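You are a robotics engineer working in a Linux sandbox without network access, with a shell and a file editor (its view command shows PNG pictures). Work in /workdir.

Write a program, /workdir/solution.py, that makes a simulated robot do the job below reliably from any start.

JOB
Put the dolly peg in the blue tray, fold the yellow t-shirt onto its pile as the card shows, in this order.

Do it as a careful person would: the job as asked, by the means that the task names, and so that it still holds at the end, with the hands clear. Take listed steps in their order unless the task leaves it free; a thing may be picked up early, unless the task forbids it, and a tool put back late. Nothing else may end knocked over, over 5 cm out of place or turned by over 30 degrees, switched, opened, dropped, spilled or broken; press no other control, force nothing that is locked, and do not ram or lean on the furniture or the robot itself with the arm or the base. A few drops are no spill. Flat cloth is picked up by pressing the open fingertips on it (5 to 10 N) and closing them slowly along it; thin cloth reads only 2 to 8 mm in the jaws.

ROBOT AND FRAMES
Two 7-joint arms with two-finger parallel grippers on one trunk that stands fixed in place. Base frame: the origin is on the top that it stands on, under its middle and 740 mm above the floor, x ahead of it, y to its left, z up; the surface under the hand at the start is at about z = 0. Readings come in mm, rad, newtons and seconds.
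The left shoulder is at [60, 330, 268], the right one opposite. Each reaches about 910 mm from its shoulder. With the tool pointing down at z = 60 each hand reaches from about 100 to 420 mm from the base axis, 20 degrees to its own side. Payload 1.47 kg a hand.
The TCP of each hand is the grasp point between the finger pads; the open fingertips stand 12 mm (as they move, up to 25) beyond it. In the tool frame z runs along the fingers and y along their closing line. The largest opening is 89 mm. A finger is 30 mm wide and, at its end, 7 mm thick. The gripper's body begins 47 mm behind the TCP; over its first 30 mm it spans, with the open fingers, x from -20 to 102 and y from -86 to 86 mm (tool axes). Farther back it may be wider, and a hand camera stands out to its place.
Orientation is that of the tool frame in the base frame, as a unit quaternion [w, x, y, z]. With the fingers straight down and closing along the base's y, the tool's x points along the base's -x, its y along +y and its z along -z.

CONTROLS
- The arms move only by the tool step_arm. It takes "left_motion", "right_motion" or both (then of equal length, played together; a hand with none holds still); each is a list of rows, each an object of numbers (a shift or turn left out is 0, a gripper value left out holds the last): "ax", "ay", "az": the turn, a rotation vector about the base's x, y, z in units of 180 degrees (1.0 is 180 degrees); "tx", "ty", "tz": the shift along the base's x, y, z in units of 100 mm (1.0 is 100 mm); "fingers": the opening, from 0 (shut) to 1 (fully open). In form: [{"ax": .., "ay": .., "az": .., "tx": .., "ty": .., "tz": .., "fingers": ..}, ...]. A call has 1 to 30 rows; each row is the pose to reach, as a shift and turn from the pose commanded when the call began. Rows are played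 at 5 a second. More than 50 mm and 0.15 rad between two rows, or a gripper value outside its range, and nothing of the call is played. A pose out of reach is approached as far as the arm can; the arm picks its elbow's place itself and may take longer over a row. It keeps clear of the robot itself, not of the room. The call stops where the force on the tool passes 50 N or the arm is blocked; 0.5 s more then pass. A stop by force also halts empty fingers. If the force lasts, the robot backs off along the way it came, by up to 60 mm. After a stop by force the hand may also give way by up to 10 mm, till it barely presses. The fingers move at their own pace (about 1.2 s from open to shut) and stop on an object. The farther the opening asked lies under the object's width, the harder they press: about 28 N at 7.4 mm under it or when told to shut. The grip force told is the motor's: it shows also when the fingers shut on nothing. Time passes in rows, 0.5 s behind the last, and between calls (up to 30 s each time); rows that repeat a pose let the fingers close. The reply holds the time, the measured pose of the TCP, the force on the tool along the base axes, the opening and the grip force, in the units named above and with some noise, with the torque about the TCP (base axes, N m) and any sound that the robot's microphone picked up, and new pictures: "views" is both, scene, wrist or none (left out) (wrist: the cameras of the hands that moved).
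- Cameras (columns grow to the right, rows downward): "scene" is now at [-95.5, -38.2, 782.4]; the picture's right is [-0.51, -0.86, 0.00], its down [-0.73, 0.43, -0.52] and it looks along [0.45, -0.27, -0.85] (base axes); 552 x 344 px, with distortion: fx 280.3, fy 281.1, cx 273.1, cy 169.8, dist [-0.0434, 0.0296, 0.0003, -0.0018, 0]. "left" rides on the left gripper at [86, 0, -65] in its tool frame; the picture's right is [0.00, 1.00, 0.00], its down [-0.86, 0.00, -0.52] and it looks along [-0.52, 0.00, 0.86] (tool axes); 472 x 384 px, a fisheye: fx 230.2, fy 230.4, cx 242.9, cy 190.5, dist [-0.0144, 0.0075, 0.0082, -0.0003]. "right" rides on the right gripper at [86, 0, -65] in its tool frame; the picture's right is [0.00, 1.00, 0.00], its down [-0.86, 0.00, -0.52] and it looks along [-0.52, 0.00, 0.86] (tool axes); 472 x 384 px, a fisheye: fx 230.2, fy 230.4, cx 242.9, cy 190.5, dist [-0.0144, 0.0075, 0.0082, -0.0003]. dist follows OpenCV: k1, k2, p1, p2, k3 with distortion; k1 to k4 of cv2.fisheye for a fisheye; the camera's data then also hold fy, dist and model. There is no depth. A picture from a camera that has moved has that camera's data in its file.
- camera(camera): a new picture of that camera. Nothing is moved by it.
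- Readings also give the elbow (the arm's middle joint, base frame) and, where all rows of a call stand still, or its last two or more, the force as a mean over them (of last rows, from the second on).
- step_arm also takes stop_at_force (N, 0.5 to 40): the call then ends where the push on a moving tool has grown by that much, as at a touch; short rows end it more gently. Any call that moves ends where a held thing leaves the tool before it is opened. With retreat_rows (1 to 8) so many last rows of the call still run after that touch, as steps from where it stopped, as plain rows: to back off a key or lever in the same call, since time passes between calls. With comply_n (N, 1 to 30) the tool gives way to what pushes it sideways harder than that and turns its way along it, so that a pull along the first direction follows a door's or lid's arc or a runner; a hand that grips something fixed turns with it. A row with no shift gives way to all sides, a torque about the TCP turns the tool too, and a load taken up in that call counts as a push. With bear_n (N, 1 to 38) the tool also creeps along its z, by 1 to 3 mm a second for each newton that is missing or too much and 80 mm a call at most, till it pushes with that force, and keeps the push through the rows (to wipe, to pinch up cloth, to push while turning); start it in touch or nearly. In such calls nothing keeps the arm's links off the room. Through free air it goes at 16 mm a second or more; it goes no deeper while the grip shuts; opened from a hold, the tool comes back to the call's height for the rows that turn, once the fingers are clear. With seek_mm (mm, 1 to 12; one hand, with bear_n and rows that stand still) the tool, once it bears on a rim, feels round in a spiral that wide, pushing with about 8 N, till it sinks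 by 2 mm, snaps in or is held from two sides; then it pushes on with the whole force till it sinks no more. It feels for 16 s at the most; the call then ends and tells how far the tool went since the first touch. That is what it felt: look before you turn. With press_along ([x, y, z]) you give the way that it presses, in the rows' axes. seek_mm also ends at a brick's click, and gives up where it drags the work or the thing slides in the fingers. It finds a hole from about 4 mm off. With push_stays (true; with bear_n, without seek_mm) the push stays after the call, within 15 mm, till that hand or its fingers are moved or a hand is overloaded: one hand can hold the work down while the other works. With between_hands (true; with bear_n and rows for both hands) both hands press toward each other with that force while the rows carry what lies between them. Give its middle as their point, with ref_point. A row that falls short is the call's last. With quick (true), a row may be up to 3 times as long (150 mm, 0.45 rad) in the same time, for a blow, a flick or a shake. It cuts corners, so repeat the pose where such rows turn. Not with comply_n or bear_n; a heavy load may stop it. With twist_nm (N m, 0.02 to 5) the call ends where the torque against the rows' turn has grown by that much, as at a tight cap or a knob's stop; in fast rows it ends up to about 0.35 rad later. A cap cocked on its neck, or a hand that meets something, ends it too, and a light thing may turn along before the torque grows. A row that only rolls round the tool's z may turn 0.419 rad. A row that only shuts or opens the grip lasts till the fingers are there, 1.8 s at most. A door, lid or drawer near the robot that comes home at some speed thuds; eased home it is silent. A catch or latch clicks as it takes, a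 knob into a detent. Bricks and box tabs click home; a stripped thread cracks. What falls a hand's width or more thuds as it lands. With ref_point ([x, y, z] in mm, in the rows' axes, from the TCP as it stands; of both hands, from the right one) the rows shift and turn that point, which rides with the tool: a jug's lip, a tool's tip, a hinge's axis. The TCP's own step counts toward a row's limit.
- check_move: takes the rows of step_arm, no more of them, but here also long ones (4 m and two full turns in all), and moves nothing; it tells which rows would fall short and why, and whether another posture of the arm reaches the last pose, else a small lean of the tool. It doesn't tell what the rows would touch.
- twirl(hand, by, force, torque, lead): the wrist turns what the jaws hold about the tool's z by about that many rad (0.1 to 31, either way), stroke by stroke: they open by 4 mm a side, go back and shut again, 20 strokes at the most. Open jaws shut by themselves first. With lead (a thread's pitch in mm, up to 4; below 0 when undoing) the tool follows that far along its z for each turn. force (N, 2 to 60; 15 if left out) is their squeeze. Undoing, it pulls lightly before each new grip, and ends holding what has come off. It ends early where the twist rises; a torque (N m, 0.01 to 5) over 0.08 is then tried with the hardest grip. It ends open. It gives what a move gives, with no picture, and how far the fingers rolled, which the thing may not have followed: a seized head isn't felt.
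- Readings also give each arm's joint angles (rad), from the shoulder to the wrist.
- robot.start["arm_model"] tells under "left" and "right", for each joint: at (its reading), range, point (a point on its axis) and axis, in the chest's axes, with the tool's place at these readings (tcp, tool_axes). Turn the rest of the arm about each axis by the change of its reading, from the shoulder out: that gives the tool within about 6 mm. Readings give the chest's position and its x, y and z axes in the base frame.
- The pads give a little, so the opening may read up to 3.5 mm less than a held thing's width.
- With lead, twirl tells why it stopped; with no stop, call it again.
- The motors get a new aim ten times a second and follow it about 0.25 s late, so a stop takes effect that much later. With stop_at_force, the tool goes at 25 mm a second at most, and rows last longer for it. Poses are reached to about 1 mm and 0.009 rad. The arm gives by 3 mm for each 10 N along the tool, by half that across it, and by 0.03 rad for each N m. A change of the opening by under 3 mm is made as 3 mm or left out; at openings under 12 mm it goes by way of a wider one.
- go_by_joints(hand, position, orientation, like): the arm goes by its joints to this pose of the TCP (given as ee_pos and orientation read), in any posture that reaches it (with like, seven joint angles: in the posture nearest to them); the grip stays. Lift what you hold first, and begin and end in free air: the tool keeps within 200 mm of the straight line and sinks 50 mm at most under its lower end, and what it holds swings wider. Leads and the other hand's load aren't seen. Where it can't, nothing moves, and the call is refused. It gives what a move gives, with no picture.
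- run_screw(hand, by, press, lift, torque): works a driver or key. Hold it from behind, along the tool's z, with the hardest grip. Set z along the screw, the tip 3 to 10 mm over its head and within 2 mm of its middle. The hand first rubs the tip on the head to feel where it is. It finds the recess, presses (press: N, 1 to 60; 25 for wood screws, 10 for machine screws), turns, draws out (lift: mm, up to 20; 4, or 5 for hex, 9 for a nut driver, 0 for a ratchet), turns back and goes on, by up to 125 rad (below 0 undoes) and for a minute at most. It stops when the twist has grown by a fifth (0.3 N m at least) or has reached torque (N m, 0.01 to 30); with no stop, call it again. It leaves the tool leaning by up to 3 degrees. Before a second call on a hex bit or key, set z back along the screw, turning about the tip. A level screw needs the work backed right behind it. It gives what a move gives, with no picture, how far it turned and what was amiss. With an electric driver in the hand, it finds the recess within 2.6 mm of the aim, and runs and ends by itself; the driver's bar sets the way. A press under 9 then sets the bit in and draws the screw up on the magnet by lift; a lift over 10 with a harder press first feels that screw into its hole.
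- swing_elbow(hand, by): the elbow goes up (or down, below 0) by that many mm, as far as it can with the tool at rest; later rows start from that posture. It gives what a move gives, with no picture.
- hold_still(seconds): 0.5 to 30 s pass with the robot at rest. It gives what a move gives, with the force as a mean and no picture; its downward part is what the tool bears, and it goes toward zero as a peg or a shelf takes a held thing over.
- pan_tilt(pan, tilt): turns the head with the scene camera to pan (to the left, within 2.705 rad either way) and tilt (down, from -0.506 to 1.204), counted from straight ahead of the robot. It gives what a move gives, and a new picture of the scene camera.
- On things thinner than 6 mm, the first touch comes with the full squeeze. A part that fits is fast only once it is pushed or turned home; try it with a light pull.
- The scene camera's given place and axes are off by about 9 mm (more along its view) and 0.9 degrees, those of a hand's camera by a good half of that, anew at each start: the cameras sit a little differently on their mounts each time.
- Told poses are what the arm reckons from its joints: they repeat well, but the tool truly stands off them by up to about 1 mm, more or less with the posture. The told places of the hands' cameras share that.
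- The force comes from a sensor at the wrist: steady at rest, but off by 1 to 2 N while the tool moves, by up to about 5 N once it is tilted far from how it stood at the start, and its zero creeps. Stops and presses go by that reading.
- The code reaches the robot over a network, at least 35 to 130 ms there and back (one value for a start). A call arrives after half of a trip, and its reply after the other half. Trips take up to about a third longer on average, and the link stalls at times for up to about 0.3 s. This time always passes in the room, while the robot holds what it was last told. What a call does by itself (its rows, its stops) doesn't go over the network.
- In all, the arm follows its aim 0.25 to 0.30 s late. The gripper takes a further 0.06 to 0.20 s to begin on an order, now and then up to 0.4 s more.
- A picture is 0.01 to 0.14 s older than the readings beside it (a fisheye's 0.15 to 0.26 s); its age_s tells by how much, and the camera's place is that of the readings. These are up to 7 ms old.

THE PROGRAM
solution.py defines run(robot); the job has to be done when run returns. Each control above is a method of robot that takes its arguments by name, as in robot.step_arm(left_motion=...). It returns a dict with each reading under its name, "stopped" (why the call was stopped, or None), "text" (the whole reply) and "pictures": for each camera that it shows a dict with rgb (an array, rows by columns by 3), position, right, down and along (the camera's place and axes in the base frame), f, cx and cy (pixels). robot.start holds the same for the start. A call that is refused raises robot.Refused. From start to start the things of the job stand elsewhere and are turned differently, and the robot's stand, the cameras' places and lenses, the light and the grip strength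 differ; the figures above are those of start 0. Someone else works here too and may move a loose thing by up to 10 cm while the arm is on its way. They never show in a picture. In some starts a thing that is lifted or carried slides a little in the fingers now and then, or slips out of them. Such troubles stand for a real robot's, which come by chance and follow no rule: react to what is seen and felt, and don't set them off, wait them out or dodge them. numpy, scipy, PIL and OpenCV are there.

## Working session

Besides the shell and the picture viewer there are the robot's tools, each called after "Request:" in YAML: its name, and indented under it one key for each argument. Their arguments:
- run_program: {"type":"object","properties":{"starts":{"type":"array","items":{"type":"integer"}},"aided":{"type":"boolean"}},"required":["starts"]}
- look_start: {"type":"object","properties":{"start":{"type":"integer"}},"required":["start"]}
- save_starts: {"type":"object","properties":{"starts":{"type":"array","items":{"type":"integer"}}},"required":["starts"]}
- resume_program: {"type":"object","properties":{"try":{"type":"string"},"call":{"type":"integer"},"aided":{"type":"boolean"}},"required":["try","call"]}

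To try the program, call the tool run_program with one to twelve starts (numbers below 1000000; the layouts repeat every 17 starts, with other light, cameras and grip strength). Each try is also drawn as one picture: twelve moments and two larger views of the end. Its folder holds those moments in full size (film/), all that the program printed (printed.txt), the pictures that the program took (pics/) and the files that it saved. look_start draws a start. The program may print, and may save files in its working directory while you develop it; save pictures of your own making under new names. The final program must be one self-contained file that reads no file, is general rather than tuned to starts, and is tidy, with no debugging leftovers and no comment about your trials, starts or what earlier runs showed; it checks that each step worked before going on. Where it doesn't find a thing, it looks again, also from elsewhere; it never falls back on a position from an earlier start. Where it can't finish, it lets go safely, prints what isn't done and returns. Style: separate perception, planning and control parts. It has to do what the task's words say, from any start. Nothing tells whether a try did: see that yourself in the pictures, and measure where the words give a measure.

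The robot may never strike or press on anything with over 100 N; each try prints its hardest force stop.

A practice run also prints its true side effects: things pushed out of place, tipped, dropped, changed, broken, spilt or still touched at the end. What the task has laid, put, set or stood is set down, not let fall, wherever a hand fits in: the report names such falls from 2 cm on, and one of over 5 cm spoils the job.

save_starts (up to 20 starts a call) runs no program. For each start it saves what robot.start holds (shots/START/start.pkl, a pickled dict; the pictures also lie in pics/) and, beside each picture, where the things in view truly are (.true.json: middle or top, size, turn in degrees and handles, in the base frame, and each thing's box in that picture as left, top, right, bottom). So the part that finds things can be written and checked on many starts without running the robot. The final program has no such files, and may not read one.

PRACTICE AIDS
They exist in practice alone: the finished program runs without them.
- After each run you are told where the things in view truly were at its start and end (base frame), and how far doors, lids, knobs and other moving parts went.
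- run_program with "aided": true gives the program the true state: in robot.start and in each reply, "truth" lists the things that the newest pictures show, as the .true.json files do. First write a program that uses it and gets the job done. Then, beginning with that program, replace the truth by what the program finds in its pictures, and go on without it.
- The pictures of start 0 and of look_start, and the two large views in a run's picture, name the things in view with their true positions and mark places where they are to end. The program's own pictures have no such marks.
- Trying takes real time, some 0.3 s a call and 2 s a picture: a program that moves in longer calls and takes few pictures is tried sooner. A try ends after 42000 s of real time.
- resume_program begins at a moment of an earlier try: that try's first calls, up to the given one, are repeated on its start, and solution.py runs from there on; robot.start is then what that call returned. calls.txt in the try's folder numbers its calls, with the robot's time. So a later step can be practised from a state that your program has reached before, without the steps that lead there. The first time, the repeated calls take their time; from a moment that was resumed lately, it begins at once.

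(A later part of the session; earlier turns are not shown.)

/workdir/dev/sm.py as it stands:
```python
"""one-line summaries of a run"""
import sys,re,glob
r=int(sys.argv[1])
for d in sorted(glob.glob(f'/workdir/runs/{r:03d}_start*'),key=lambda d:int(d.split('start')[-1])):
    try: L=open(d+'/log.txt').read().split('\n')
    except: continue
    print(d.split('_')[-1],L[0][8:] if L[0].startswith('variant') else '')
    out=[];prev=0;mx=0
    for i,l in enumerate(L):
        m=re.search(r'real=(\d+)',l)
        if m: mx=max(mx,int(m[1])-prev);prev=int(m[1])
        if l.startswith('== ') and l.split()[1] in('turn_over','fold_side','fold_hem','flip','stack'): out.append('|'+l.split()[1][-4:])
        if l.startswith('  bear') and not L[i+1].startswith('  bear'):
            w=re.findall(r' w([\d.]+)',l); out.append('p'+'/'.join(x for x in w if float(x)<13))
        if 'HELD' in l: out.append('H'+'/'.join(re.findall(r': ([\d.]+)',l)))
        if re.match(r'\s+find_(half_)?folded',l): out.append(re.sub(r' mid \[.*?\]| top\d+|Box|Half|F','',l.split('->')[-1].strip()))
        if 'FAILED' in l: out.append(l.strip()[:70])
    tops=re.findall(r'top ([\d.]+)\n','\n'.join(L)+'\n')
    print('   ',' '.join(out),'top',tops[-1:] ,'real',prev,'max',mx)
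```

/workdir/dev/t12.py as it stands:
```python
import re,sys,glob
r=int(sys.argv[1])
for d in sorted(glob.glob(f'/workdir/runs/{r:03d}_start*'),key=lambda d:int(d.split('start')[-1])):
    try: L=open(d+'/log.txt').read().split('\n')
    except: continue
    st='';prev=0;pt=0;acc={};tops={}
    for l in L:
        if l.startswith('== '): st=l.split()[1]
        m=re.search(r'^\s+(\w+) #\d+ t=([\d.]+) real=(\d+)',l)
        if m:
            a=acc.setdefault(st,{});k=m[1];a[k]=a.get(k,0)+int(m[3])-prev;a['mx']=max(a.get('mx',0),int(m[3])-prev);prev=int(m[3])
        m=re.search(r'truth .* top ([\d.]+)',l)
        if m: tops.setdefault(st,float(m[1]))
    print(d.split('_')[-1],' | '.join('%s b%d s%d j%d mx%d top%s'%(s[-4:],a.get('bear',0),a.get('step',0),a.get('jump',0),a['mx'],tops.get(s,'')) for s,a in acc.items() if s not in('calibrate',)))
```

Request:
run_program:
  starts: [3,4,5,6,7,8,9,11,12,14,15,16]
  aided: true

```text
start 3: the program ran to its end; ended at 286 s after 197 calls; force stops 0; side effects: none; picture: runs/021_start3/film.png
truly, at the start (base frame, mm): dolly peg middle [622.0, -398.0, 8.0], turned -128.0 degrees; dolly tray top [297.0, 28.0, 4.0], turned 142.0 degrees; yellow t-shirt middle [413.0, -294.0, 2.0], its own corners (two of the hem, then the upper outer ends) [[694.0, -248.0, 2.0], [459.0, -13.0, 2.0], [153.0, -197.0, 3.0], [510.0, -554.0, 3.0]], the middle of its top edge [269.0, -438.0, 2.0], 100% lying open; blue tray middle [297.0, 28.0, 15.0], turned 142.0 degrees; folded yellow t-shirt middle [735.0, -554.0, 31.0], turned 130.0 degrees; folding card middle [478.0, -796.0, 133.0], turned 123.0 degrees; folded yellow t-shirt middle [735.0, -552.0, 10.0], turned 127.0 degrees
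truly, at the end (base frame, mm): dolly peg middle [297.0, 25.0, 12.0], turned -128.0 degrees; dolly tray top [297.0, 28.0, 4.0], turned 142.0 degrees; yellow t-shirt middle [743.0, -545.0, 52.0], its own corners (two of the hem, then the upper outer ends) [[728.0, -646.0, 43.0], [622.0, -516.0, 44.0], [730.0, -603.0, 48.0], [667.0, -545.0, 52.0]], the middle of its top edge [636.0, -613.0, 43.0], 32% lying open; folded yellow t-shirt middle [735.0, -554.0, 31.0], turned 130.0 degrees; blue tray middle [297.0, 28.0, 15.0], turned 142.0 degrees; folded yellow t-shirt middle [735.0, -552.0, 10.0], turned 127.0 degrees; folding card middle [478.0, -796.0, 133.0], turned 123.0 degrees

start 4: the simulator could not run this start; take another

start 5: the program ran to its end; ended at 295 s after 202 calls; force stops 0; side effects: none; picture: runs/021_start5/film.png
truly, at the start (base frame, mm): dolly peg middle [650.0, -437.0, 8.0], turned -120.0 degrees; dolly tray top [205.0, -67.0, 4.0], turned 133.0 degrees; yellow t-shirt middle [413.0, -294.0, 2.0], its own corners (two of the hem, then the upper outer ends) [[694.0, -248.0, 2.0], [459.0, -13.0, 2.0], [153.0, -197.0, 3.0], [510.0, -554.0, 3.0]], the middle of its top edge [269.0, -438.0, 2.0], 100% lying open; folding card middle [341.0, -692.0, 133.0], turned 134.0 degrees; blue tray middle [205.0, -67.0, 15.0], turned 133.0 degrees
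truly, at the end (base frame, mm): dolly peg middle [203.0, -69.0, 12.0], turned -136.0 degrees; dolly tray top [205.0, -67.0, 4.0], turned 133.0 degrees; yellow t-shirt middle [764.0, -546.0, 54.0], its own corners (two of the hem, then the upper outer ends) [[780.0, -646.0, 46.0], [651.0, -566.0, 49.0], [755.0, -600.0, 46.0], [701.0, -574.0, 53.0]], the middle of its top edge [709.0, -653.0, 43.0], 31% lying open; folded yellow t-shirt middle [761.0, -553.0, 31.0], turned 152.0 degrees; folded yellow t-shirt middle [767.0, -557.0, 10.0], turned 149.0 degrees; blue tray middle [205.0, -67.0, 15.0], turned 133.0 degrees; folding card middle [341.0, -692.0, 133.0], turned 134.0 degrees

start 6: the program ran to its end; ended at 297 s after 210 calls; force stops 0; side effects: none; picture: runs/021_start6/film.png
truly, at the start (base frame, mm): dolly peg middle [729.0, -387.0, 8.0], turned -127.0 degrees; dolly tray top [202.0, -37.0, 4.0], turned 167.0 degrees; yellow t-shirt middle [413.0, -294.0, 2.0], its own corners (two of the hem, then the upper outer ends) [[694.0, -248.0, 2.0], [459.0, -13.0, 2.0], [153.0, -197.0, 3.0], [510.0, -554.0, 3.0]], the middle of its top edge [269.0, -438.0, 2.0], 100% lying open; folding card middle [468.0, -789.0, 133.0], turned 139.0 degrees; blue tray middle [202.0, -37.0, 15.0], turned 167.0 degrees; folded yellow t-shirt middle [752.0, -619.0, 31.0], turned 163.0 degrees; folded yellow t-shirt middle [753.0, -616.0, 10.0], turned 160.0 degrees
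truly, at the end (base frame, mm): dolly peg middle [202.0, -41.0, 12.0], turned -104.0 degrees; dolly tray top [202.0, -37.0, 4.0], turned 167.0 degrees; yellow t-shirt middle [767.0, -608.0, 55.0], its own corners (two of the hem, then the upper outer ends) [[776.0, -670.0, 43.0], [668.0, -673.0, 47.0], [799.0, -651.0, 62.0], [715.0, -654.0, 55.0]], the middle of its top edge [740.0, -707.0, 44.0], 27% lying open; folded yellow t-shirt middle [752.0, -619.0, 31.0], turned 163.0 degrees; folded yellow t-shirt middle [753.0, -616.0, 10.0], turned 160.0 degrees; folding card middle [468.0, -789.0, 133.0], turned 139.0 degrees; blue tray middle [202.0, -37.0, 15.0], turned 167.0 degrees
Not done: folding the yellow t-shirt onto its pile (it lies on the pile, but with a corner 34 mm off).

start 7: the simulator could not run this start; take another

start 8: the simulator could not run this start; take another

start 9: the program ran to its end; ended at 277 s after 209 calls; force stops 0; side effects: none; picture: runs/021_start9/film.png
truly, at the start (base frame, mm): dolly peg middle [630.0, -435.0, 8.0], turned -126.0 degrees; dolly tray top [198.0, -33.0, 4.0], turned 161.0 degrees; yellow t-shirt middle [413.0, -294.0, 2.0], its own corners (two of the hem, then the upper outer ends) [[694.0, -248.0, 2.0], [459.0, -13.0, 2.0], [153.0, -197.0, 3.0], [510.0, -554.0, 3.0]], the middle of its top edge [269.0, -438.0, 2.0], 100% lying open; folding card middle [429.0, -807.0, 133.0], turned 131.0 degrees; folded yellow t-shirt middle [739.0, -597.0, 31.0], turned 111.0 degrees; blue tray middle [198.0, -33.0, 15.0], turned 161.0 degrees; folded yellow t-shirt middle [746.0, -602.0, 10.0], turned 108.0 degrees
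truly, at the end (base frame, mm): dolly peg middle [198.0, -35.0, 12.0], turned -110.0 degrees; dolly tray top [198.0, -33.0, 4.0], turned 161.0 degrees; yellow t-shirt middle [754.0, -606.0, 55.0], its own corners (two of the hem, then the upper outer ends) [[676.0, -682.0, 51.0], [652.0, -557.0, 46.0], [739.0, -656.0, 50.0], [692.0, -581.0, 61.0]], the middle of its top edge [643.0, -647.0, 43.0], 28% lying open; folded yellow t-shirt middle [739.0, -597.0, 31.0], turned 111.0 degrees; folded yellow t-shirt middle [746.0, -602.0, 10.0], turned 108.0 degrees; blue tray middle [198.0, -33.0, 15.0], turned 161.0 degrees; folding card middle [429.0, -807.0, 133.0], turned 131.0 degrees
Not done: folding the yellow t-shirt onto its pile (it lies on the pile, but with a corner 25 mm off).

start 11: the program ran to its end; ended at 286 s after 197 calls; force stops 0; side effects: none; picture: runs/021_start11/film.png
truly, at the start (base frame, mm): dolly peg middle [641.0, -484.0, 8.0], turned -136.0 degrees; dolly tray top [181.0, -54.0, 4.0], turned 126.0 degrees; yellow t-shirt middle [413.0, -294.0, 2.0], its own corners (two of the hem, then the upper outer ends) [[694.0, -248.0, 2.0], [459.0, -13.0, 2.0], [153.0, -197.0, 3.0], [510.0, -554.0, 3.0]], the middle of its top edge [269.0, -438.0, 2.0], 100% lying open; blue tray middle [181.0, -54.0, 15.0], turned 126.0 degrees; folding card middle [459.0, -747.0, 133.0], turned 133.0 degrees; folded yellow t-shirt middle [733.0, -619.0, 31.0], turned 143.0 degrees
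truly, at the end (base frame, mm): dolly peg middle [180.0, -57.0, 12.0], turned -146.0 degrees; dolly tray top [181.0, -54.0, 4.0], turned 126.0 degrees; yellow t-shirt middle [742.0, -607.0, 54.0], its own corners (two of the hem, then the upper outer ends) [[728.0, -697.0, 43.0], [628.0, -606.0, 45.0], [735.0, -648.0, 47.0], [672.0, -629.0, 52.0]], the middle of its top edge [661.0, -677.0, 43.0], 29% lying open; folded yellow t-shirt middle [733.0, -619.0, 31.0], turned 143.0 degrees; folded yellow t-shirt middle [739.0, -625.0, 10.0], turned 141.0 degrees; folding card middle [459.0, -747.0, 133.0], turned 133.0 degrees; blue tray middle [181.0, -54.0, 15.0], turned 126.0 degrees
Not done: folding the yellow t-shirt onto its pile (it lies on the pile, but with a corner 28 mm off).

start 12: the program ran to its end; ended at 306 s after 208 calls; force stops 0; side effects: none; picture: runs/021_start12/film.png
truly, at the start (base frame, mm): dolly peg middle [639.0, -313.0, 8.0], turned -111.0 degrees; dolly tray top [217.0, 12.0, 4.0], turned 113.0 degrees; yellow t-shirt middle [377.0, -259.0, 2.0], its own corners (two of the hem, then the upper outer ends) [[659.0, -213.0, 2.0], [424.0, 22.0, 2.0], [118.0, -162.0, 3.0], [475.0, -519.0, 3.0]], the middle of its top edge [234.0, -402.0, 2.0], 100% lying open; folding card middle [316.0, -659.0, 133.0], turned 134.0 degrees; blue tray middle [217.0, 12.0, 15.0], turned 113.0 degrees; folded yellow t-shirt middle [698.0, -562.0, 31.0], turned 147.0 degrees
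truly, at the end (base frame, mm): dolly peg middle [217.0, 10.0, 12.0], turned -158.0 degrees; dolly tray top [217.0, 12.0, 4.0], turned 113.0 degrees; yellow t-shirt middle [699.0, -556.0, 53.0], its own corners (two of the hem, then the upper outer ends) [[701.0, -651.0, 44.0], [569.0, -574.0, 42.0], [705.0, -608.0, 49.0], [636.0, -585.0, 53.0]], the middle of its top edge [638.0, -655.0, 43.0], 30% lying open; folded yellow t-shirt middle [698.0, -562.0, 31.0], turned 147.0 degrees; folded yellow t-shirt middle [705.0, -568.0, 10.0], turned 144.0 degrees; blue tray middle [217.0, 12.0, 15.0], turned 113.0 degrees; folding card middle [316.0, -659.0, 133.0], turned 134.0 degrees

start 14: the program ran to its end; ended at 270 s after 199 calls; force stops 0; side effects: none; picture: runs/021_start14/film.png
truly, at the start (base frame, mm): dolly peg middle [615.0, -438.0, 8.0], turned -159.0 degrees; dolly tray top [222.0, -54.0, 4.0], turned 123.0 degrees; yellow t-shirt middle [413.0, -294.0, 2.0], its own corners (two of the hem, then the upper outer ends) [[694.0, -248.0, 2.0], [459.0, -13.0, 2.0], [153.0, -197.0, 3.0], [510.0, -554.0, 3.0]], the middle of its top edge [269.0, -438.0, 2.0], 100% lying open; blue tray middle [222.0, -54.0, 15.0], turned 123.0 degrees; folding card middle [450.0, -814.0, 133.0], turned 138.0 degrees
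truly, at the end (base frame, mm): dolly peg middle [218.0, -56.0, 12.0], turned -148.0 degrees; dolly tray top [222.0, -54.0, 4.0], turned 123.0 degrees; yellow t-shirt middle [799.0, -566.0, 52.0], its own corners (two of the hem, then the upper outer ends) [[771.0, -693.0, 47.0], [678.0, -538.0, 51.0], [801.0, -624.0, 46.0], [734.0, -534.0, 55.0]], the middle of its top edge [687.0, -589.0, 43.0], 30% lying open; folded yellow t-shirt middle [783.0, -580.0, 31.0], turned 125.0 degrees; folded yellow t-shirt middle [783.0, -578.0, 10.0], turned 122.0 degrees; blue tray middle [222.0, -54.0, 15.0], turned 123.0 degrees; folding card middle [450.0, -814.0, 133.0], turned 138.0 degrees

start 15: the program ran to its end; ended at 295 s after 213 calls; force stops 0; side effects: none; picture: runs/021_start15/film.png
truly, at the start (base frame, mm): dolly peg middle [670.0, -335.0, 8.0], turned -120.0 degrees; dolly tray top [212.0, -24.0, 4.0], turned 150.0 degrees; yellow t-shirt middle [413.0, -294.0, 2.0], its own corners (two of the hem, then the upper outer ends) [[694.0, -248.0, 2.0], [459.0, -13.0, 2.0], [153.0, -197.0, 3.0], [510.0, -554.0, 3.0]], the middle of its top edge [269.0, -438.0, 2.0], 100% lying open; folding card middle [414.0, -779.0, 133.0], turned 130.0 degrees; folded yellow t-shirt middle [700.0, -620.0, 31.0], turned 114.0 degrees; blue tray middle [212.0, -24.0, 15.0], turned 150.0 degrees; folded yellow t-shirt middle [707.0, -624.0, 10.0], turned 112.0 degrees
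truly, at the end (base frame, mm): dolly peg middle [210.0, -28.0, 12.0], turned -121.0 degrees; dolly tray top [212.0, -24.0, 4.0], turned 150.0 degrees; yellow t-shirt middle [710.0, -615.0, 53.0], its own corners (two of the hem, then the upper outer ends) [[653.0, -715.0, 43.0], [596.0, -549.0, 34.0], [686.0, -665.0, 47.0], [640.0, -613.0, 59.0]], the middle of its top edge [597.0, -659.0, 43.0], 31% lying open; folded yellow t-shirt middle [700.0, -620.0, 31.0], turned 114.0 degrees; folded yellow t-shirt middle [707.0, -624.0, 10.0], turned 112.0 degrees; folding card middle [414.0, -779.0, 133.0], turned 130.0 degrees; blue tray middle [212.0, -24.0, 15.0], turned 150.0 degrees

start 16: the program ran to its end; ended at 277 s after 198 calls; force stops 0; side effects: none; picture: runs/021_start16/film.png
truly, at the start (base frame, mm): dolly peg middle [600.0, -433.0, 8.0], turned 178.0 degrees; dolly tray top [200.0, -55.0, 4.0], turned 128.0 degrees; yellow t-shirt middle [413.0, -294.0, 2.0], its own corners (two of the hem, then the upper outer ends) [[694.0, -248.0, 2.0], [459.0, -13.0, 2.0], [153.0, -197.0, 3.0], [510.0, -554.0, 3.0]], the middle of its top edge [269.0, -438.0, 2.0], 100% lying open; folding card middle [378.0, -759.0, 133.0], turned 135.0 degrees; blue tray middle [200.0, -55.0, 15.0], turned 128.0 degrees
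truly, at the end (base frame, mm): dolly peg middle [198.0, -58.0, 12.0], turned -142.0 degrees; dolly tray top [200.0, -55.0, 4.0], turned 128.0 degrees; yellow t-shirt middle [823.0, -552.0, 53.0], its own corners (two of the hem, then the upper outer ends) [[783.0, -649.0, 44.0], [700.0, -535.0, 46.0], [834.0, -595.0, 49.0], [756.0, -548.0, 52.0]], the middle of its top edge [723.0, -617.0, 43.0], 29% lying open; folded yellow t-shirt middle [804.0, -559.0, 31.0], turned 132.0 degrees; folded yellow t-shirt middle [806.0, -559.0, 10.0], turned 130.0 degrees; blue tray middle [200.0, -55.0, 15.0], turned 128.0 degrees
Not done: folding the yellow t-shirt onto its pile (it lies on the pile, but with a corner 26 mm off).
```

```bash
cd /workdir/dev; python3 t12.py 21; python3 sm.py 21; for s in 4 7 8; do ls ../runs/021_start$s | tail -3; tail -8 ../runs/021_start$s/log.txt | cut -c1-200; done; grep -h "cloth_shift" ../runs/021_start*/log.txt | awk '{printf "%.0f ", $3}'; grep -h "TROUBLE\|FAILED" ../runs/021_start*/log.txt
```

```text
start3 _peg b0 s83 j74 mx16 top | read b0 s0 j14 mx14 top8.0 | over b392 s1330 j26 mx242 top8.0 | lded b0 s4 j8 mx8 top23.0 | side b210 s702 j20 mx144 top23.0 | trip b0 s4 j6 mx6 top30.0 | _hem b403 s1195 j32 mx274 top30.0 | cket b0 s5 j15 mx15 top37.0 | flip b760 s1743 j39 mx299 top37.0 | pped b0 s8 j35 mx12 top37.0 | tack b601 s1148 j5 mx222 top37.0 | cked b0 s4 j23 mx12 top80.0 | post b68 s36 j15 mx51 top80.0
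start4 _peg b0 s88 j74 mx14 top | read b0 s0 j12 mx12 top8.0 | over b417 s1635 j27 mx418 top8.0 | lded b0 s5 j7 mx7 top23.0 | side b305 s902 j20 mx345 top23.0 | trip b0 s6 j10 mx10 top28.0 | _hem b443 s48 j30 mx143 top28.0
start5 _peg b0 s90 j83 mx16 top | read b0 s0 j15 mx15 top8.0 | over b571 s1270 j31 mx221 top8.0 | lded b0 s4 j9 mx9 top23.0 | side b245 s670 j22 mx199 top23.0 | trip b0 s4 j4 mx4 top30.0 | _hem b785 s1249 j33 mx339 top30.0 | cket b0 s7 j13 mx13 top46.0 | flip b977 s1071 j43 mx297 top46.0 | pped b0 s8 j42 mx15 top36.0 | tack b796 s1106 j7 mx235 top36.0 | cked b0 s3 j14 mx9 top84.0 | post b41 s25 j12 mx22 top84.0
start6 _peg b0 s85 j88 mx18 top | read b0 s0 j14 mx14 top8.0 | over b318 s1420 j27 mx212 top8.0 | lded b0 s4 j9 mx9 top21.0 | side b181 s676 j24 mx124 top21.0 | trip b0 s4 j4 mx4 top30.0 | _hem b421 s1467 j32 mx263 top30.0 | cket b0 s8 j13 mx13 top37.0 | flip b772 s1603 j42 mx387 top37.0 | pped b0 s10 j41 mx13 top35.0 | tack b705 s1162 j6 mx208 top35.0 | cked b0 s4 j14 mx9 top95.0 | post b66 s50 j27 mx21 top95.0
start7 _peg b0 s89 j79 mx17 top | read b0 s0 j11 mx11 top8.0 | over b316 s34 j18 mx166 top8.0
start8 _peg b0 s81 j74 mx14 top | read b0 s0 j15 mx15 top8.0 | over b533 s1600 j26 mx412 top8.0 | lded b0 s6 j10 mx10 top20.0 | side b368 s1171 j21 mx303 top20.0 | trip b0 s4 j4 mx4 top34.0 | _hem b1157 s21 j21 mx317 top34.0
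start9 _peg b0 s76 j72 mx16 top | read b0 s0 j11 mx11 top8.0 | over b312 s1269 j22 mx242 top8.0 | lded b0 s5 j11 mx11 top21.0 | side b161 s549 j23 mx130 top21.0 | trip b0 s5 j6 mx6 top43.0 | _hem b337 s1025 j31 mx243 top43.0 | cket b0 s3 j10 mx10 top39.0 | flip b742 s2177 j32 mx428 top39.0 | pped b0 s9 j31 mx10 top35.0 | tack b262 s1151 j3 mx230 top35.0 | cked b0 s4 j14 mx9 top94.0 | post b186 s126 j27 mx73 top94.0
start11 _peg b0 s88 j73 mx15 top | read b0 s0 j11 mx11 top8.0 | over b633 s1228 j26 mx524 top8.0 | lded b0 s4 j7 mx7 top28.0 | side b149 s681 j19 mx153 top28.0 | trip b0 s5 j5 mx5 top28.0 | _hem b523 s1351 j27 mx374 top28.0 | cket b0 s4 j10 mx10 top38.0 | flip b790 s1429 j36 mx317 top38.0 | pped b0 s8 j31 mx11 top37.0 | tack b643 s1259 j4 mx228 top37.0 | cked b0 s3 j14 mx8 top90.0 | post b45 s23 j10 mx26 top89.0
start12 _peg b0 s82 j72 mx14 top | read b0 s0 j14 mx14 top8.0 | over b401 s1614 j28 mx486 top8.0 | lded b0 s4 j8 mx8 top27.0 | side b302 s942 j24 mx354 top27.0 | trip b0 s9 j10 mx10 top28.0 | _hem b542 s1452 j45 mx310 top28.0 | cket b0 s7 j12 mx12 top45.0 | flip b648 s1112 j42 mx254 top45.0 | pped b0 s9 j37 mx13 top36.0 | tack b632 s1088 j3 mx200 top36.0 | cked b0 s3 j12 mx8 top87.0 | post b41 s43 j27 mx17 top87.0
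start14 _peg b0 s99 j87 mx17 top | read b0 s0 j13 mx13 top8.0 | over b330 s1331 j28 mx218 top8.0 | lded b0 s7 j11 mx11 top30.0 | side b179 s579 j25 mx130 top30.0 | trip b0 s5 j5 mx5 top29.0 | _hem b324 s1129 j35 mx295 top29.0 | cket b0 s9 j18 mx18 top36.0 | flip b786 s1927 j47 mx385 top36.0 | pped b0 s9 j40 mx12 top34.0 | tack b368 s1057 j3 mx186 top34.0 | cked b0 s3 j16 mx10 top73.0 | post b101 s68 j15 mx73 top73.0
start15 _peg b0 s92 j80 mx18 top | read b0 s0 j12 mx12 top8.0 | over b552 s1233 j29 mx264 top8.0 | lded b0 s5 j8 mx8 top21.0 | side b262 s713 j19 mx150 top21.0 | trip b0 s4 j5 mx5 top28.0 | _hem b770 s1374 j37 mx393 top28.0 | cket b0 s7 j10 mx10 top42.0 | flip b982 s1007 j39 mx349 top42.0 | pped b0 s11 j41 mx15 top34.0 | tack b712 s1019 j5 mx181 top34.0 | cked b0 s4 j15 mx10 top83.0 | post b52 s47 j28 mx23 top83.0
start16 _peg b0 s87 j79 mx14 top | read b0 s0 j12 mx12 top8.0 | over b662 s1268 j26 mx538 top8.0 | lded b0 s5 j8 mx8 top27.0 | side b140 s645 j19 mx207 top27.0 | trip b0 s5 j7 mx7 top42.0 | _hem b443 s1397 j33 mx385 top42.0 | cket b0 s6 j13 mx13 top37.0 | flip b848 s1407 j42 mx329 top37.0 | pped b0 s8 j31 mx10 top36.0 | tack b628 s1040 j5 mx204 top36.0 | cked b0 s7 j20 mx12 top82.0 | post b88 s49 j12 mx68 top82.0
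start3 3 {}
    |over p p p10.8 H3.5/3.5 ((267,70 a-14.2) corner [ -7. 237.] tip [322. 347.]) |side p p p12.7 H2.4/2.4 ((294,167 a-12.8) L439 W179) flank 90 |_hem p p p p p11.6/11.9 H4.3/4.1 ((376,137 a-9.3) L228 W188) flank 95 |flip p p p H6.8/6.5 ((602,319 a252.7) L242 W204) flank 108 |tack p p p p p p H6.5 p p p top ['80.0'] real 9099 max 299
start4 4 {'sa': 0.42, 'depth': 0}
    |over p p p9.6 H5.1/3.2 ((273,75 a-14.8) corner [ -1. 252.] tip [332. 347.]) |side p p p12.8/11.2 H2.9/2.4 ((300,171 a-13.5) L443 W179) flank 91 |_hem p p p p p10.9/10.4 top ['28.0'] real 4106 max 418
start5 5 {'six': True}
    |over p p p9.9 p5.7/5.3 H4.2/3.0 ((294,71 a-14.4) corner [ -4. 243.] tip [318. 341.]) |side p p p12.5/11.0 p6.1/4.9 H2.3/1.9 ((321,167 a-13.5) L435 W181) flank 92 |_hem p p p p p12.5/11.8 p6.1/6.8 H5.7/4.2 ((377,150 a-11.6) L226 W187) flank 93 |flip p p p p8.4/9.1 H7.6/6.1 ((602,274 a253.8) L234 W200) flank 102 |tack p p p p p p p10.3 H6.8 p p p top ['84.0'] real 9345 max 339
start6 6 {'sa': 0.42, 'sz': 34, 'depth': 3}
    |over p p p10.7 H4.1/3.7 ((291,78 a-15.9) corner [ -9. 242.] tip [320. 346.]) |side p p p12.6/11.5 H2.2/1.9 ((317,173 a-14.3) L436 W178) flank 91 |_hem p p p p p10.7 H4.1/4.8 ((388,151 a-15.0) L220 W186) flank 94 |flip p p p H7.0/7.8 ((605,257 a255.9) L233 W197) flank 101 |tack p p p p p p H6.7 p p p p p top ['94.0'] real 9393 max 387
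start7 7 {'sw': 20, 'depth': 0}
    |over p p p11.2 top ['8.0'] real 642 max 166
start8 8 {'sz': 34, 'six': True, 'depth': 0}
    |over p p p10.8 p5.8/6.5 H5.8/3.6 ((288,81 a-15.9) corner [ -4. 252.] tip [330. 349.]) |side p p p11.9 p6.8/6.5 H2.2/2.2 ((314,175 a-14.1) L444 W182) flank 94 |_hem p p p p p11.2/10.4 p6.1/6.5 top ['34.0'] real 5198 max 412
start9 9 {'sa': 0.5, 'depth': 3}
    |over p p p12.4 H4.9/3.6 ((279,71 a-14.5) corner [ -7. 244.] tip [315. 334.]) |side p p p H2.3/2.0 ((302,166 a-13.2) L436 W182) flank 94 |_hem p p p p p12.4 H4.3/3.6 ((384,138 a-9.6) L216 W192) flank 96 |flip p p p H6.8/6.8 ((607,312 a249.3) L225 W194) flank 97 |tack p p p p p p H8.5 p p p p p top ['94.0'] real 8768 max 428
start11 11 {'sa': 0.39}
    |over p p p11.2 H3.6/3.6 ((259,70 a-14.5) corner [-13. 229.] tip [316. 341.]) |side p p p12.0 H2.3/2.0 ((284,166 a-12.6) L434 W180) flank 93 |_hem p p p p p12.7/12.7 H6.0/4.4 ((381,131 a-12.8) L219 W197) flank 98 |flip p p p H7.2/6.8 ((598,260 a253.7) L229 W200) flank 100 |tack p p p p p p H7.2 p p p top ['89.0'] real 9227 max 524
start12 12 {'sc': -18, 'depth': 0}
    |over p p p10.8 H4.1/3.6 ((251,77 a-15.7) corner [ -7. 236.] tip [324. 347.]) |side p p p12.7/12.5 H2.4/1.9 ((280,170 a-13.8) L438 W184) flank 94 |_hem p p p p p11.3 H6.7/3.6 ((376,138 a-12.1) L220 W207) flank 103 |flip p p p H6.5/6.5 ((598,261 a254.4) L230 W199) flank 100 |tack p p p p p p H6.7 p p p p p top ['87.0'] real 9356 max 486
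start14 14 {'depth': 3}
    |over p p p12.8 H4.0/3.2 ((277,72 a-15.2) corner [-10. 241.] tip [325. 348.]) |side p p p12.8 H2.4/2.0 ((303,165 a-13.2) L438 W175) flank 89 |_hem p p p p p12.8 H5.6/4.4 ((383,143 a-13.1) L217 W193) flank 97 |flip p p p H7.2/6.0 ((599,314 a252.5) L236 W200) flank 104 |tack p p p p p p H6.4 p p p top ['73.0'] real 8751 max 385
start15 15 {'sa': 0.48, 'sg': 34, 'six': True}
    |over p p p9.9 p6.4/5.5 H6.0/3.2 ((277,81 a-16.2) corner [ -8. 242.] tip [321. 346.]) |side p p p12.0/11.3 p5.3/5.3 H2.3/2.1 ((309,176 a-14.2) L437 W176) flank 90 |_hem p p p p p10.8/11.5 p7.1/6.4 H7.1/6.0 ((378,155 a-14.9) L221 W194) flank 95 |flip p p p p9.7/9.9 H6.9/6.9 ((603,311 a252.8) L233 W199) flank 101 |tack p p p p p p p9.7 H6.9 p p p p p top ['83.0'] real 9267 max 393
start16 16 {'sz': 34, 'sw': 22}
    |over p p p10.8 H3.6/4.0 ((272,73 a-14.3) corner [ -4. 242.] tip [322. 343.]) |side p p p12.8/12.4 H2.8/2.0 ((299,168 a-13.0) L438 W179) flank 90 |_hem p p p p p12.0/12.8 H5.2/4.8 ((378,147 a-13.2) L221 W189) flank 94 |flip p p p H6.4/6.8 ((603,316 a254.2) L231 W194) flank 99 |tack p p p p p p H6.8 p p p top ['82.0'] real 9128 max 538
pics
printed.txt
solution.py
  bear #105 t=161.3 real=3892 l [331 238   4] F[-1  0  7] w38.1 q7=1.04 eY283 | r [296  99   4] F[ 0 -1  7] w38.7 q7=2.84 eY-172
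       torque l [-7.  6.  3.] tilt 0.5 z 3.8 r [15.  6.  2.] tilt 0.0 z 4.1
  bear #106 t=162.7 real=3969 l [333 238   5] F[ 0 -1  8] w28.5 q7=1.05 eY283 | r [296 100   5] F[ 2 -1  8] w29.1 q7=2.83 eY-172
       torque l [-23.   4.   7.] tilt 0.2 z 5.0 r [15.  6.  0.] tilt 0.1 z 4.9
  bear #107 t=163.9 real=4012 l [333 238   5] F[ 0 -1  8] w18.9 q7=1.05 eY283 | r [296 100   5] F[2 0 8] w19.5 q7=2.83 eY-172
       torque l [-18.   6.   5.] tilt 0.3 z 5.2 r [15.  3. -1.] tilt 0.2 z 5.2
  bear #108 t=165.3 real=4106 l [332 238   5] F[-1  0  8] w10.9 q7=1.05 eY282 | r [296 100   5] F[ 2 -1  7] w10.4 q7=2.83 eY-172
       torque l [-10.   1.   3.] tilt 0.2 z 4.8 r [ 5.  2. -1.] tilt 0.2 z 5.2
pics
printed.txt
solution.py
    cloth_shift -> 0.0
  step #59 t=76.8 real=326 l [562 297  10] F[0 0 0] w50.1 q7=-0.04 eY287 | r [541 -89   9] F[0 0 0] w30.0 q7=-0.91 eY-184
  bear #60 t=78.1 real=377 l [563 296   2] F[0 1 4] w50.1 q7=-0.04 eY287 | r [543 -89   4] F[-3 -1 13] w30.5 q7=-0.91 eY-182
       torque l [-16.  -2.   2.] tilt 1.0 z 2.4 r [16. 14. -5.] tilt -0.1 z 4.3
  bear #61 t=79.7 real=476 l [565 294   4] F[-2  0  7] w33.3 q7=-0.04 eY287 | r [544 -89   5] F[0 1 8] w20.7 q7=-0.90 eY-182
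       torque l [-23.  -9.  -2.] tilt 1.4 z 4.3 r [ 4. 10. -1.] tilt -0.1 z 4.8
  bear #62 t=81.1 real=642 l [565 292   5] F[-3 -1  8] w19.3 q7=-0.04 eY286 | r [544 -88   5] F[2 1 6] w11.2 q7=-0.91 eY-182
       torque l [-24. -10.  -3.] tilt 1.1 z 4.9 r [ 4. 17. -1.] tilt 0.4 z 4.7
pics
printed.txt
solution.py
  bear #108 t=167.1 real=4462 l [349 243   5] F[ 1 -1  8] w26.3 q7=1.05 eY291 | r [310 103   5] F[ 1 -2  8] w29.2 q7=2.85 eY-171
       torque l [-22.  -8.   7.] tilt 1.4 z 5.2 r [20. -1.  2.] tilt -0.4 z 5.2
  bear #109 t=168.5 real=4671 l [348 244   6] F[ 0 -1  8] w18.7 q7=1.05 eY292 | r [309 103   5] F[ 0 -2  9] w19.4 q7=2.85 eY-171
       torque l [-16.  -1.   5.] tilt 1.1 z 5.6 r [17.  2.  3.] tilt -0.5 z 5.4
  bear #110 t=169.8 real=4881 l [349 244   5] F[ 1 -2  7] w11.2 q7=1.05 eY291 | r [310 103   6] F[ 2 -1  7] w10.4 q7=2.84 eY-173
       torque l [-13.   2.   6.] tilt 1.5 z 5.4 r [10. -1.  2.] tilt -0.3 z 5.7
  bear #111 t=171.8 real=5198 l [348 244   5] F[ 1 -1  8] w6.1 q7=1.05 eY291 | r [309 103   6] F[ 1 -1 10] w6.5 q7=2.84 eY-173
       torque l [-11.  -5.   5.] tilt 1.3 z 5.3 r [ 9. -5. -1.] tilt -0.3 z 5.6
2 2 11 21 6 2 2 10 24 6 0 0 12 11 5 0 2 10 13 6 0 2 7 13 4 0 2 9 13 5 0 2 8 0 2 8 8 6 2 2 5 8 8 0 0 2 8 0 2 10 8 5 
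```

```bash
cd /workdir/runs; sed -n '/== turn_over/,$p' 021_start16/log.txt | grep -v "truth\|pic \|torque\|jump" | cut -c1-200 | sed 's/ q7=[-0-9.]* eY[-0-9]*//g' | awk '{ if (match($0,/real=[0-9]+/)) {r=substr($0,RSTART+5,RLENGTH-5); match($0,/t=[0-9.]+/); t=substr($0,RSTART+2,RLENGTH-2); printf "%4d %4.1f %s\n", r-pr, t-pt, $0; pr=r; pt=t} else print }' | cut -c1-140
```

```text
== turn_over F(501,316 a-90.0) {'length': 447, 'width': 332, 'shoulder': 422}
    plan_workspace -> F(311,176 a-15.0)
    cloth_shift -> 0.0
 315 75.2   step #59 t=75.2 real=315 l [613 296  13] F[ 0 -1  0] w50.0 | r [592 -88   9] F[0 0 0] w29.6
  42  1.3   bear #60 t=76.5 real=357 l [615 297   6] F[ 0 -1  3] w50.0 | r [594 -87   5] F[-3  0 11] w30.0
 538  5.5   bear #61 t=82.0 real=895 l [616 295   7] F[-1 -1  8] w34.8 | r [595 -86   5] F[0 0 8] w20.8
  82  1.5   bear #62 t=83.5 real=977 l [617 292   8] F[-2 -3  9] w20.4 | r [595 -86   5] F[1 1 8] w10.8
  62  1.3   step #63 t=84.8 real=1039 l [618 292   8] F[-4 -4  9] w4.0 | r [595 -85   5] F[1 2 9] w4.0
  54  1.0   step #64 t=85.8 real=1093 l [609 296  21] F[-2 -3  0] w3.6 | r [590 -88  26] F[3 3 0] w4.0
  39  0.8   step #65 t=86.6 real=1132 l [612 296  32] F[-2 -4  0] w3.6 | r [594 -88  30] F[3 3 0] w4.0
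    HELD turn_over {'left': 3.6, 'right': 4.0}
 118  1.8   step #66 t=88.4 real=1250 l [498 347 221] F[-1 -2  0] w3.2 | r [589 -16 219] F[1 1 0] w4.0
 136  2.6   step #67 t=91.0 real=1386 l [476 404 302] F[ 0 -2  0] w3.2 | r [677  95 300] F[0 1 0] w4.0
  58  1.8   step #68 t=92.8 real=1444 l [446 443 340] F[ 0 -1  0] w3.2 | r [738 220 340] F[0 0 0] w4.0
 156  1.8   step #69 t=94.6 real=1600 l [411 470 336] F[ 1 -2  0] w2.8 | r [771 360 340] F[-1  2  0] w4.0
 169  1.6   step #70 t=96.2 real=1769 l [385 374 206] F[ 1 -2  0] w2.8 | r [750 275 207] F[-1  2  0] w3.6
 162  1.7   step #71 t=97.9 real=1931 l [348 236  97] F[ 1 -2  0] w2.8 | r [712 131  95] F[-1  2  0] w3.6
 138  1.6   step #72 t=99.5 real=2069 l [312 104  10] F[ 2 -2  1] w2.8 | r [673  -9  11] F[-1  2  1] w4.0
  88  1.6   step #73 t=101.1 real=2157 l [311 103   9] F[0 0 0] w30.0 | r [672 -20  11] F[0 0 0] w30.0
  57  1.4   step #74 t=102.5 real=2214 l [312 103  90] F[ 0 -1  0] w30.0 | r [671 -17  93] F[0 0 0] w30.0
== see_half_folded Box(F(311,176 a-15.0) mid [527. 118.] L447 W184 top6)
  21  8.3   step #77 t=110.8 real=2235 l [200 479 250] F[0 0 0] w30.0 | r [558 235 290] F[0 0 0] w88.4
    find_half_folded -> Half(F(272,73 a-14.3) corner [ -4. 242.] tip [322. 343.])
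== fold_side Half(F(272,73 a-14.3) corner [ -4. 242.] tip [322. 343.])
    cloth_shift -> 1.909999966621399
  48  8.0   step #84 t=118.8 real=2283 l [341 300   4] F[0 0 1] w22.0 | r [663 321   4] F[0 0 1] w26.0
  54  1.3   bear #85 t=120.1 real=2337 l [342 300   3] F[-1  1  9] w22.0 | r [663 321   4] F[-1  0  7] w26.4
  49  1.2   bear #86 t=121.3 real=2386 l [342 298   3] F[-1 -1  7] w15.6 | r [664 320   4] F[-2 -1  8] w16.0
  37  1.0   bear #87 t=122.3 real=2423 l [342 298   3] F[-2 -1  8] w12.8 | r [664 320   4] F[-2 -2  7] w12.4
  51  1.2   step #88 t=123.5 real=2474 l [343 299   3] F[-1  0 10] w3.2 | r [665 321   3] F[-3 -2 10] w3.2
  97  1.3   step #89 t=124.8 real=2571 l [339 301  20] F[0 0 0] w2.8 | r [660 319  18] F[0 0 0] w2.0
    HELD fold_side {'left': 2.8, 'right': 2.0}
 207  2.7   step #90 t=127.5 real=2778 l [327 248  51] F[ 0 -1  0] w2.8 | r [630 190 115] F[0 0 0] w2.0
 107  1.4   step #91 t=128.9 real=2885 l [318 209  40] F[ 1 -1  0] w2.8 | r [603  90  83] F[0 0 0] w2.0
  64  1.2   step #92 t=130.1 real=2949 l [314 196  19] F[ 0 -1  0] w2.8 | r [596  58  24] F[0 0 0] w2.0
  61  1.6   step #93 t=131.7 real=3010 l [307 167  23] F[ 0 -1  0] w15.6 | r [587  27  26] F[0 0 0] w16.0
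  25  1.4   step #94 t=133.1 real=3035 l [309 174 103] F[ 0 -1  0] w15.6 | r [589  36 106] F[0 0 0] w16.0
== see_strip Box(F(296,168 a-14.3) mid [513. 113.] L447 W184 top6)
  16  6.3   step #97 t=139.4 real=3051 l [200 480 250] F[0 0 0] w15.6 | r [521 144 250] F[0 0 0] w88.8
    find_folded -> Box(F(299,168 a-13.0) mid [512. 119.] L438 W179 top6) flank 90
== fold_hem Box(F(299,168 a-13.0) mid [512. 119.] L438 W179 top6) flank 90
    cloth_shift -> 7.387199878692627
  65 11.5   step #104 t=150.9 real=3116 l [328 236   8] F[0 0 0] w37.6 | r [295  94   6] F[0 0 2] w38.4
  51  1.2   bear #105 t=152.1 real=3167 l [331 235   4] F[-1 -1  6] w38.4 | r [296  95   4] F[-1 -2  8] w38.8
  37  0.9   bear #106 t=153.0 real=3204 l [331 235   4] F[-1 -1  8] w38.4 | r [296  95   4] F[ 0 -3  8] w38.8
  74  1.3   bear #107 t=154.3 real=3278 l [332 236   5] F[ 0 -2  8] w28.8 | r [296  96   5] F[ 2 -2  9] w27.2
  91  1.4   bear #108 t=155.7 real=3369 l [333 236   6] F[ 1 -2 10] w19.2 | r [296  96   5] F[ 2 -2  8] w17.6
 190  1.4   bear #109 t=157.1 real=3559 l [332 236   6] F[ 1 -2  8] w12.0 | r [296  96   6] F[ 2 -1  7] w12.8
 270  1.7   step #110 t=158.8 real=3829 l [333 235   5] F[ 0 -2 11] w5.2 | r [295  97   5] F[ 2 -2  9] w4.8
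 185  1.6   step #111 t=160.4 real=4014 l [324 236  22] F[-1 -1  0] w5.2 | r [295  91  22] F[1 0 0] w4.8
    HELD fold_hem {'left': 5.2, 'right': 4.8}
  62  1.4   step #112 t=161.8 real=4076 l [241 258 103] F[-2 -1  0] w5.2 | r [208 113 102] F[3 1 0] w4.8
 172  2.0   step #113 t=163.8 real=4248 l [416 220  78] F[-1 -1  0] w5.2 | r [383  74  77] F[1 0 0] w4.4
 385  2.4   step #114 t=166.2 real=4633 l [555 198  48] F[ 0 -1  0] w4.8 | r [520  53  47] F[0 0 0] w4.4
 221  1.6   step #115 t=167.8 real=4854 l [578 191  51] F[0 0 0] w18.0 | r [545  46  49] F[0 0 0] w17.6
  59  1.8   step #116 t=169.6 real=4913 l [572 194 131] F[0 0 0] w18.0 | r [538  47 130] F[0 0 0] w17.6
== see_packet Box(F(386,148 a-13.0) mid [494. 123.] L222 W191 top14)
  30  9.1   step #119 t=178.7 real=4943 l [201 480 250] F[0 0 0] w18.0 | r [494 128 170] F[0 0 0] w88.8
    find_folded -> Box(F(378,147 a-13.2) mid [486. 122.] L221 W189 top14) flank 94
== flip Box(F(378,147 a-13.2) mid [486. 122.] L221 W189 top14) flank 94
    cloth_shift -> 12.864399909973145
 134 11.3   step #126 t=190.0 real=5077 l [409 212  13] F[0 0 0] w44.0 | r [378  75  10] F[0 0 2] w44.0
 228  1.2   bear #127 t=191.2 real=5305 l [411 211   9] F[ 0 -1  5] w44.4 | r [378  75   8] F[-1 -2  6] w44.4
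 291  1.5   bear #128 t=192.7 real=5596 l [412 211  10] F[ 0 -2  7] w30.8 | r [378  77   9] F[ 1 -2  8] w31.2
 329  1.4   bear #129 t=194.1 real=5925 l [413 211  10] F[1 0 9] w17.2 | r [379  77   9] F[ 1 -2  9] w18.8
 259  1.2   step #130 t=195.3 real=6184 l [412 212   9] F[2 0 9] w6.8 | r [379  78   9] F[ 2  0 11] w7.6
 267  1.6   step #131 t=196.9 real=6451 l [405 212  27] F[-1 -1  0] w6.4 | r [375  72  27] F[1 0 0] w6.8
    HELD flip {'left': 6.4, 'right': 6.8}
 271  2.6   step #132 t=199.5 real=6722 l [482 195 222] F[ 0 -1  0] w6.4 | r [450  57 221] F[0 0 0] w6.8
 184  2.0   step #133 t=201.5 real=6906 l [450 140 226] F[ 0 -1  0] w6.4 | r [518  17 223] F[0 0 0] w6.8
  85  1.9   step #134 t=203.4 real=6991 l [437  55 222] F[ 1 -2  0] w6.0 | r [570   6 218] F[-1  0  0] w6.4
  73  1.8   step #135 t=205.2 real=7064 l [490 199 102] F[ 0 -1  0] w6.0 | r [623 151  98] F[0 0 0] w6.4
  74  1.6   step #136 t=206.8 real=7138 l [529 309  27] F[0 0 0] w6.0 | r [662 261  24] F[0 0 0] w6.4
  69  2.4   step #137 t=209.2 real=7207 l [539 333  33] F[ 0 -1  0] w34.0 | r [670 285  29] F[0 0 0] w33.6
  23  1.5   step #138 t=210.7 real=7230 l [536 327 112] F[ 0  0 -1] w34.0 | r [669 278 108] F[0 0 0] w33.6
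== see_flipped Box(F(603,304 a250.0) mid [565. 200.] L221 W189 top14)
  18  7.8   step #141 t=218.5 real=7248 l [200 480 249] F[1 0 0] w34.0 | r [866 268 277] F[0 0 0] w88.8
    find_printed -> Box(F(968,290 a-91.6) mid [965. 181.] L217 W173 top45) [958.4 248.7   0. ]
    find_printed -> Box(F(970,279 a-92.1) mid [967. 173.] L212 W174 top45) [959.2 244.9   0. ]
    height_of -> 34.273869150661
    find_printed -> Box(F(971,283 a-92.1) mid [967. 174.] L220 W181 top31) [959.5 248.1   0. ]
    find_folded -> Box(F(603,316 a254.2) mid [571. 205.] L231 W194 top14) flank 99
  31 12.6   step #151 t=231.1 real=7279 l [340 419 119] F[ 1 -1  0] w88.8 | r [567 205 170] F[0 0 0] w88.8
== stack Box(F(603,316 a254.2) mid [571. 205.] L231 W194 top14) flank 99
    cloth_shift -> 3.819999933242798
  22  4.5   step #155 t=235.6 real=7301 l [340 419 119] F[ 1 -1  0] w88.8 | r [651 192   9] F[0 0 4] w47.6
 130  1.3   bear #158 t=236.9 real=7431 l [340 419 119] F[ 1 -1  0] w88.8 | r [652 192   8] F[-2 -1  6] w48.0
  88  0.9   bear #159 t=237.8 real=7519 l [340 419 119] F[ 1 -1  0] w88.8 | r [652 193   4] F[-2 -1  6] w48.0
  75  0.8   bear #160 t=238.6 real=7594 l [340 419 119] F[ 1 -1  0] w88.8 | r [652 193   4] F[-2 -1  7] w48.0
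 115  1.3   bear #161 t=239.9 real=7709 l [340 419 119] F[ 1 -1  0] w88.8 | r [651 194   5] F[-2  1  8] w37.2
 114  1.4   bear #162 t=241.3 real=7823 l [340 419 119] F[ 1 -1  0] w88.8 | r [651 195   6] F[-1  2  9] w24.8
 106  1.3   bear #163 t=242.6 real=7929 l [340 419 119] F[ 1 -1  0] w88.8 | r [652 194   6] F[0 0 8] w16.4
 204  1.8   step #164 t=244.4 real=8133 l [340 419 119] F[ 1 -1  0] w88.8 | r [651 195   7] F[-1  1 12] w7.6
 141  1.2   step #165 t=245.6 real=8274 l [340 419 119] F[ 1 -1  0] w88.8 | r [651 188  22] F[0 0 0] w6.8
    HELD stack {'right': 6.8}
 163  1.9   step #168 t=247.5 real=8437 l [340 419 119] F[ 1 -1  0] w88.8 | r [737 186  90] F[0 0 0] w6.4
  96  1.7   step #169 t=249.2 real=8533 l [340 419 119] F[ 1 -1  0] w88.8 | r [864 183 139] F[ 0  0 -1] w6.4
  79  1.5   step #172 t=250.7 real=8612 l [340 419 119] F[ 1 -1  0] w88.8 | r [970 180 127] F[0 0 0] w6.4
 204  2.2   step #175 t=252.9 real=8816 l [340 419 119] F[ 1 -1  0] w88.8 | r [1030  177   80] F[0 0 0] w6.4
 131  1.7   step #178 t=254.6 real=8947 l [340 419 119] F[ 1 -1  0] w88.8 | r [1044  176   90] F[0 0 0] w35.6
   5  1.4   step #179 t=256.0 real=8952 l [340 419 119] F[ 1 -1  0] w88.8 | r [1038  176  168] F[ 0  0 -1] w35.6
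== see_stacked Box(F(971,283 a-92.1) mid [967. 174.] L220 W181 top39)
  19  5.4   step #183 t=261.4 real=8971 l [340 419 119] F[ 1 -1  0] w88.8 | r [867 267 277] F[0 0 0] w88.8
    find_printed -> Box(F(993,293 a-100.0) mid [973. 179.] L230 W214 top45) [986.7 237.6   0. ]
    find_printed -> Box(F(992,296 a-100.5) mid [970. 178.] L240 W208 top45) [982.2 243.8   0. ]
    height_of -> 64.6552176225983
    find_printed -> Box(F(990,290 a-100.4) mid [969. 177.] L229 W198 top62) [981.  240.2   0. ]
== post
  20  5.9   step #190 t=267.3 real=8991 l [340 419 120] F[ 1 -1  0] w88.8 | r [948 184 169] F[0 0 0] w88.8
   3  1.4   step #191 t=268.7 real=8994 l [340 419 120] F[ 1 -1  0] w88.8 | r [947 184  87] F[0 0 0] w88.8
   5  1.4   bear #192 t=270.1 real=8999 l [340 419 120] F[ 1 -1  0] w88.8 | r [947 184  75] F[0 0 0] w88.8
  15  1.4   bear #193 t=271.5 real=9014 l [340 419 120] F[ 1 -1  0] w88.8 | r [947 185  63] F[0 0 0] w88.8
  68  1.4   bear #194 t=272.9 real=9082 l [340 419 120] F[ 1 -1  0] w88.8 | r [935 185  51] F[0 0 0] w88.8
  43  2.0   step #195 t=274.9 real=9125 l [340 419 120] F[ 1 -1  0] w88.8 | r [935 185 136] F[0 0 0] w88.8
```

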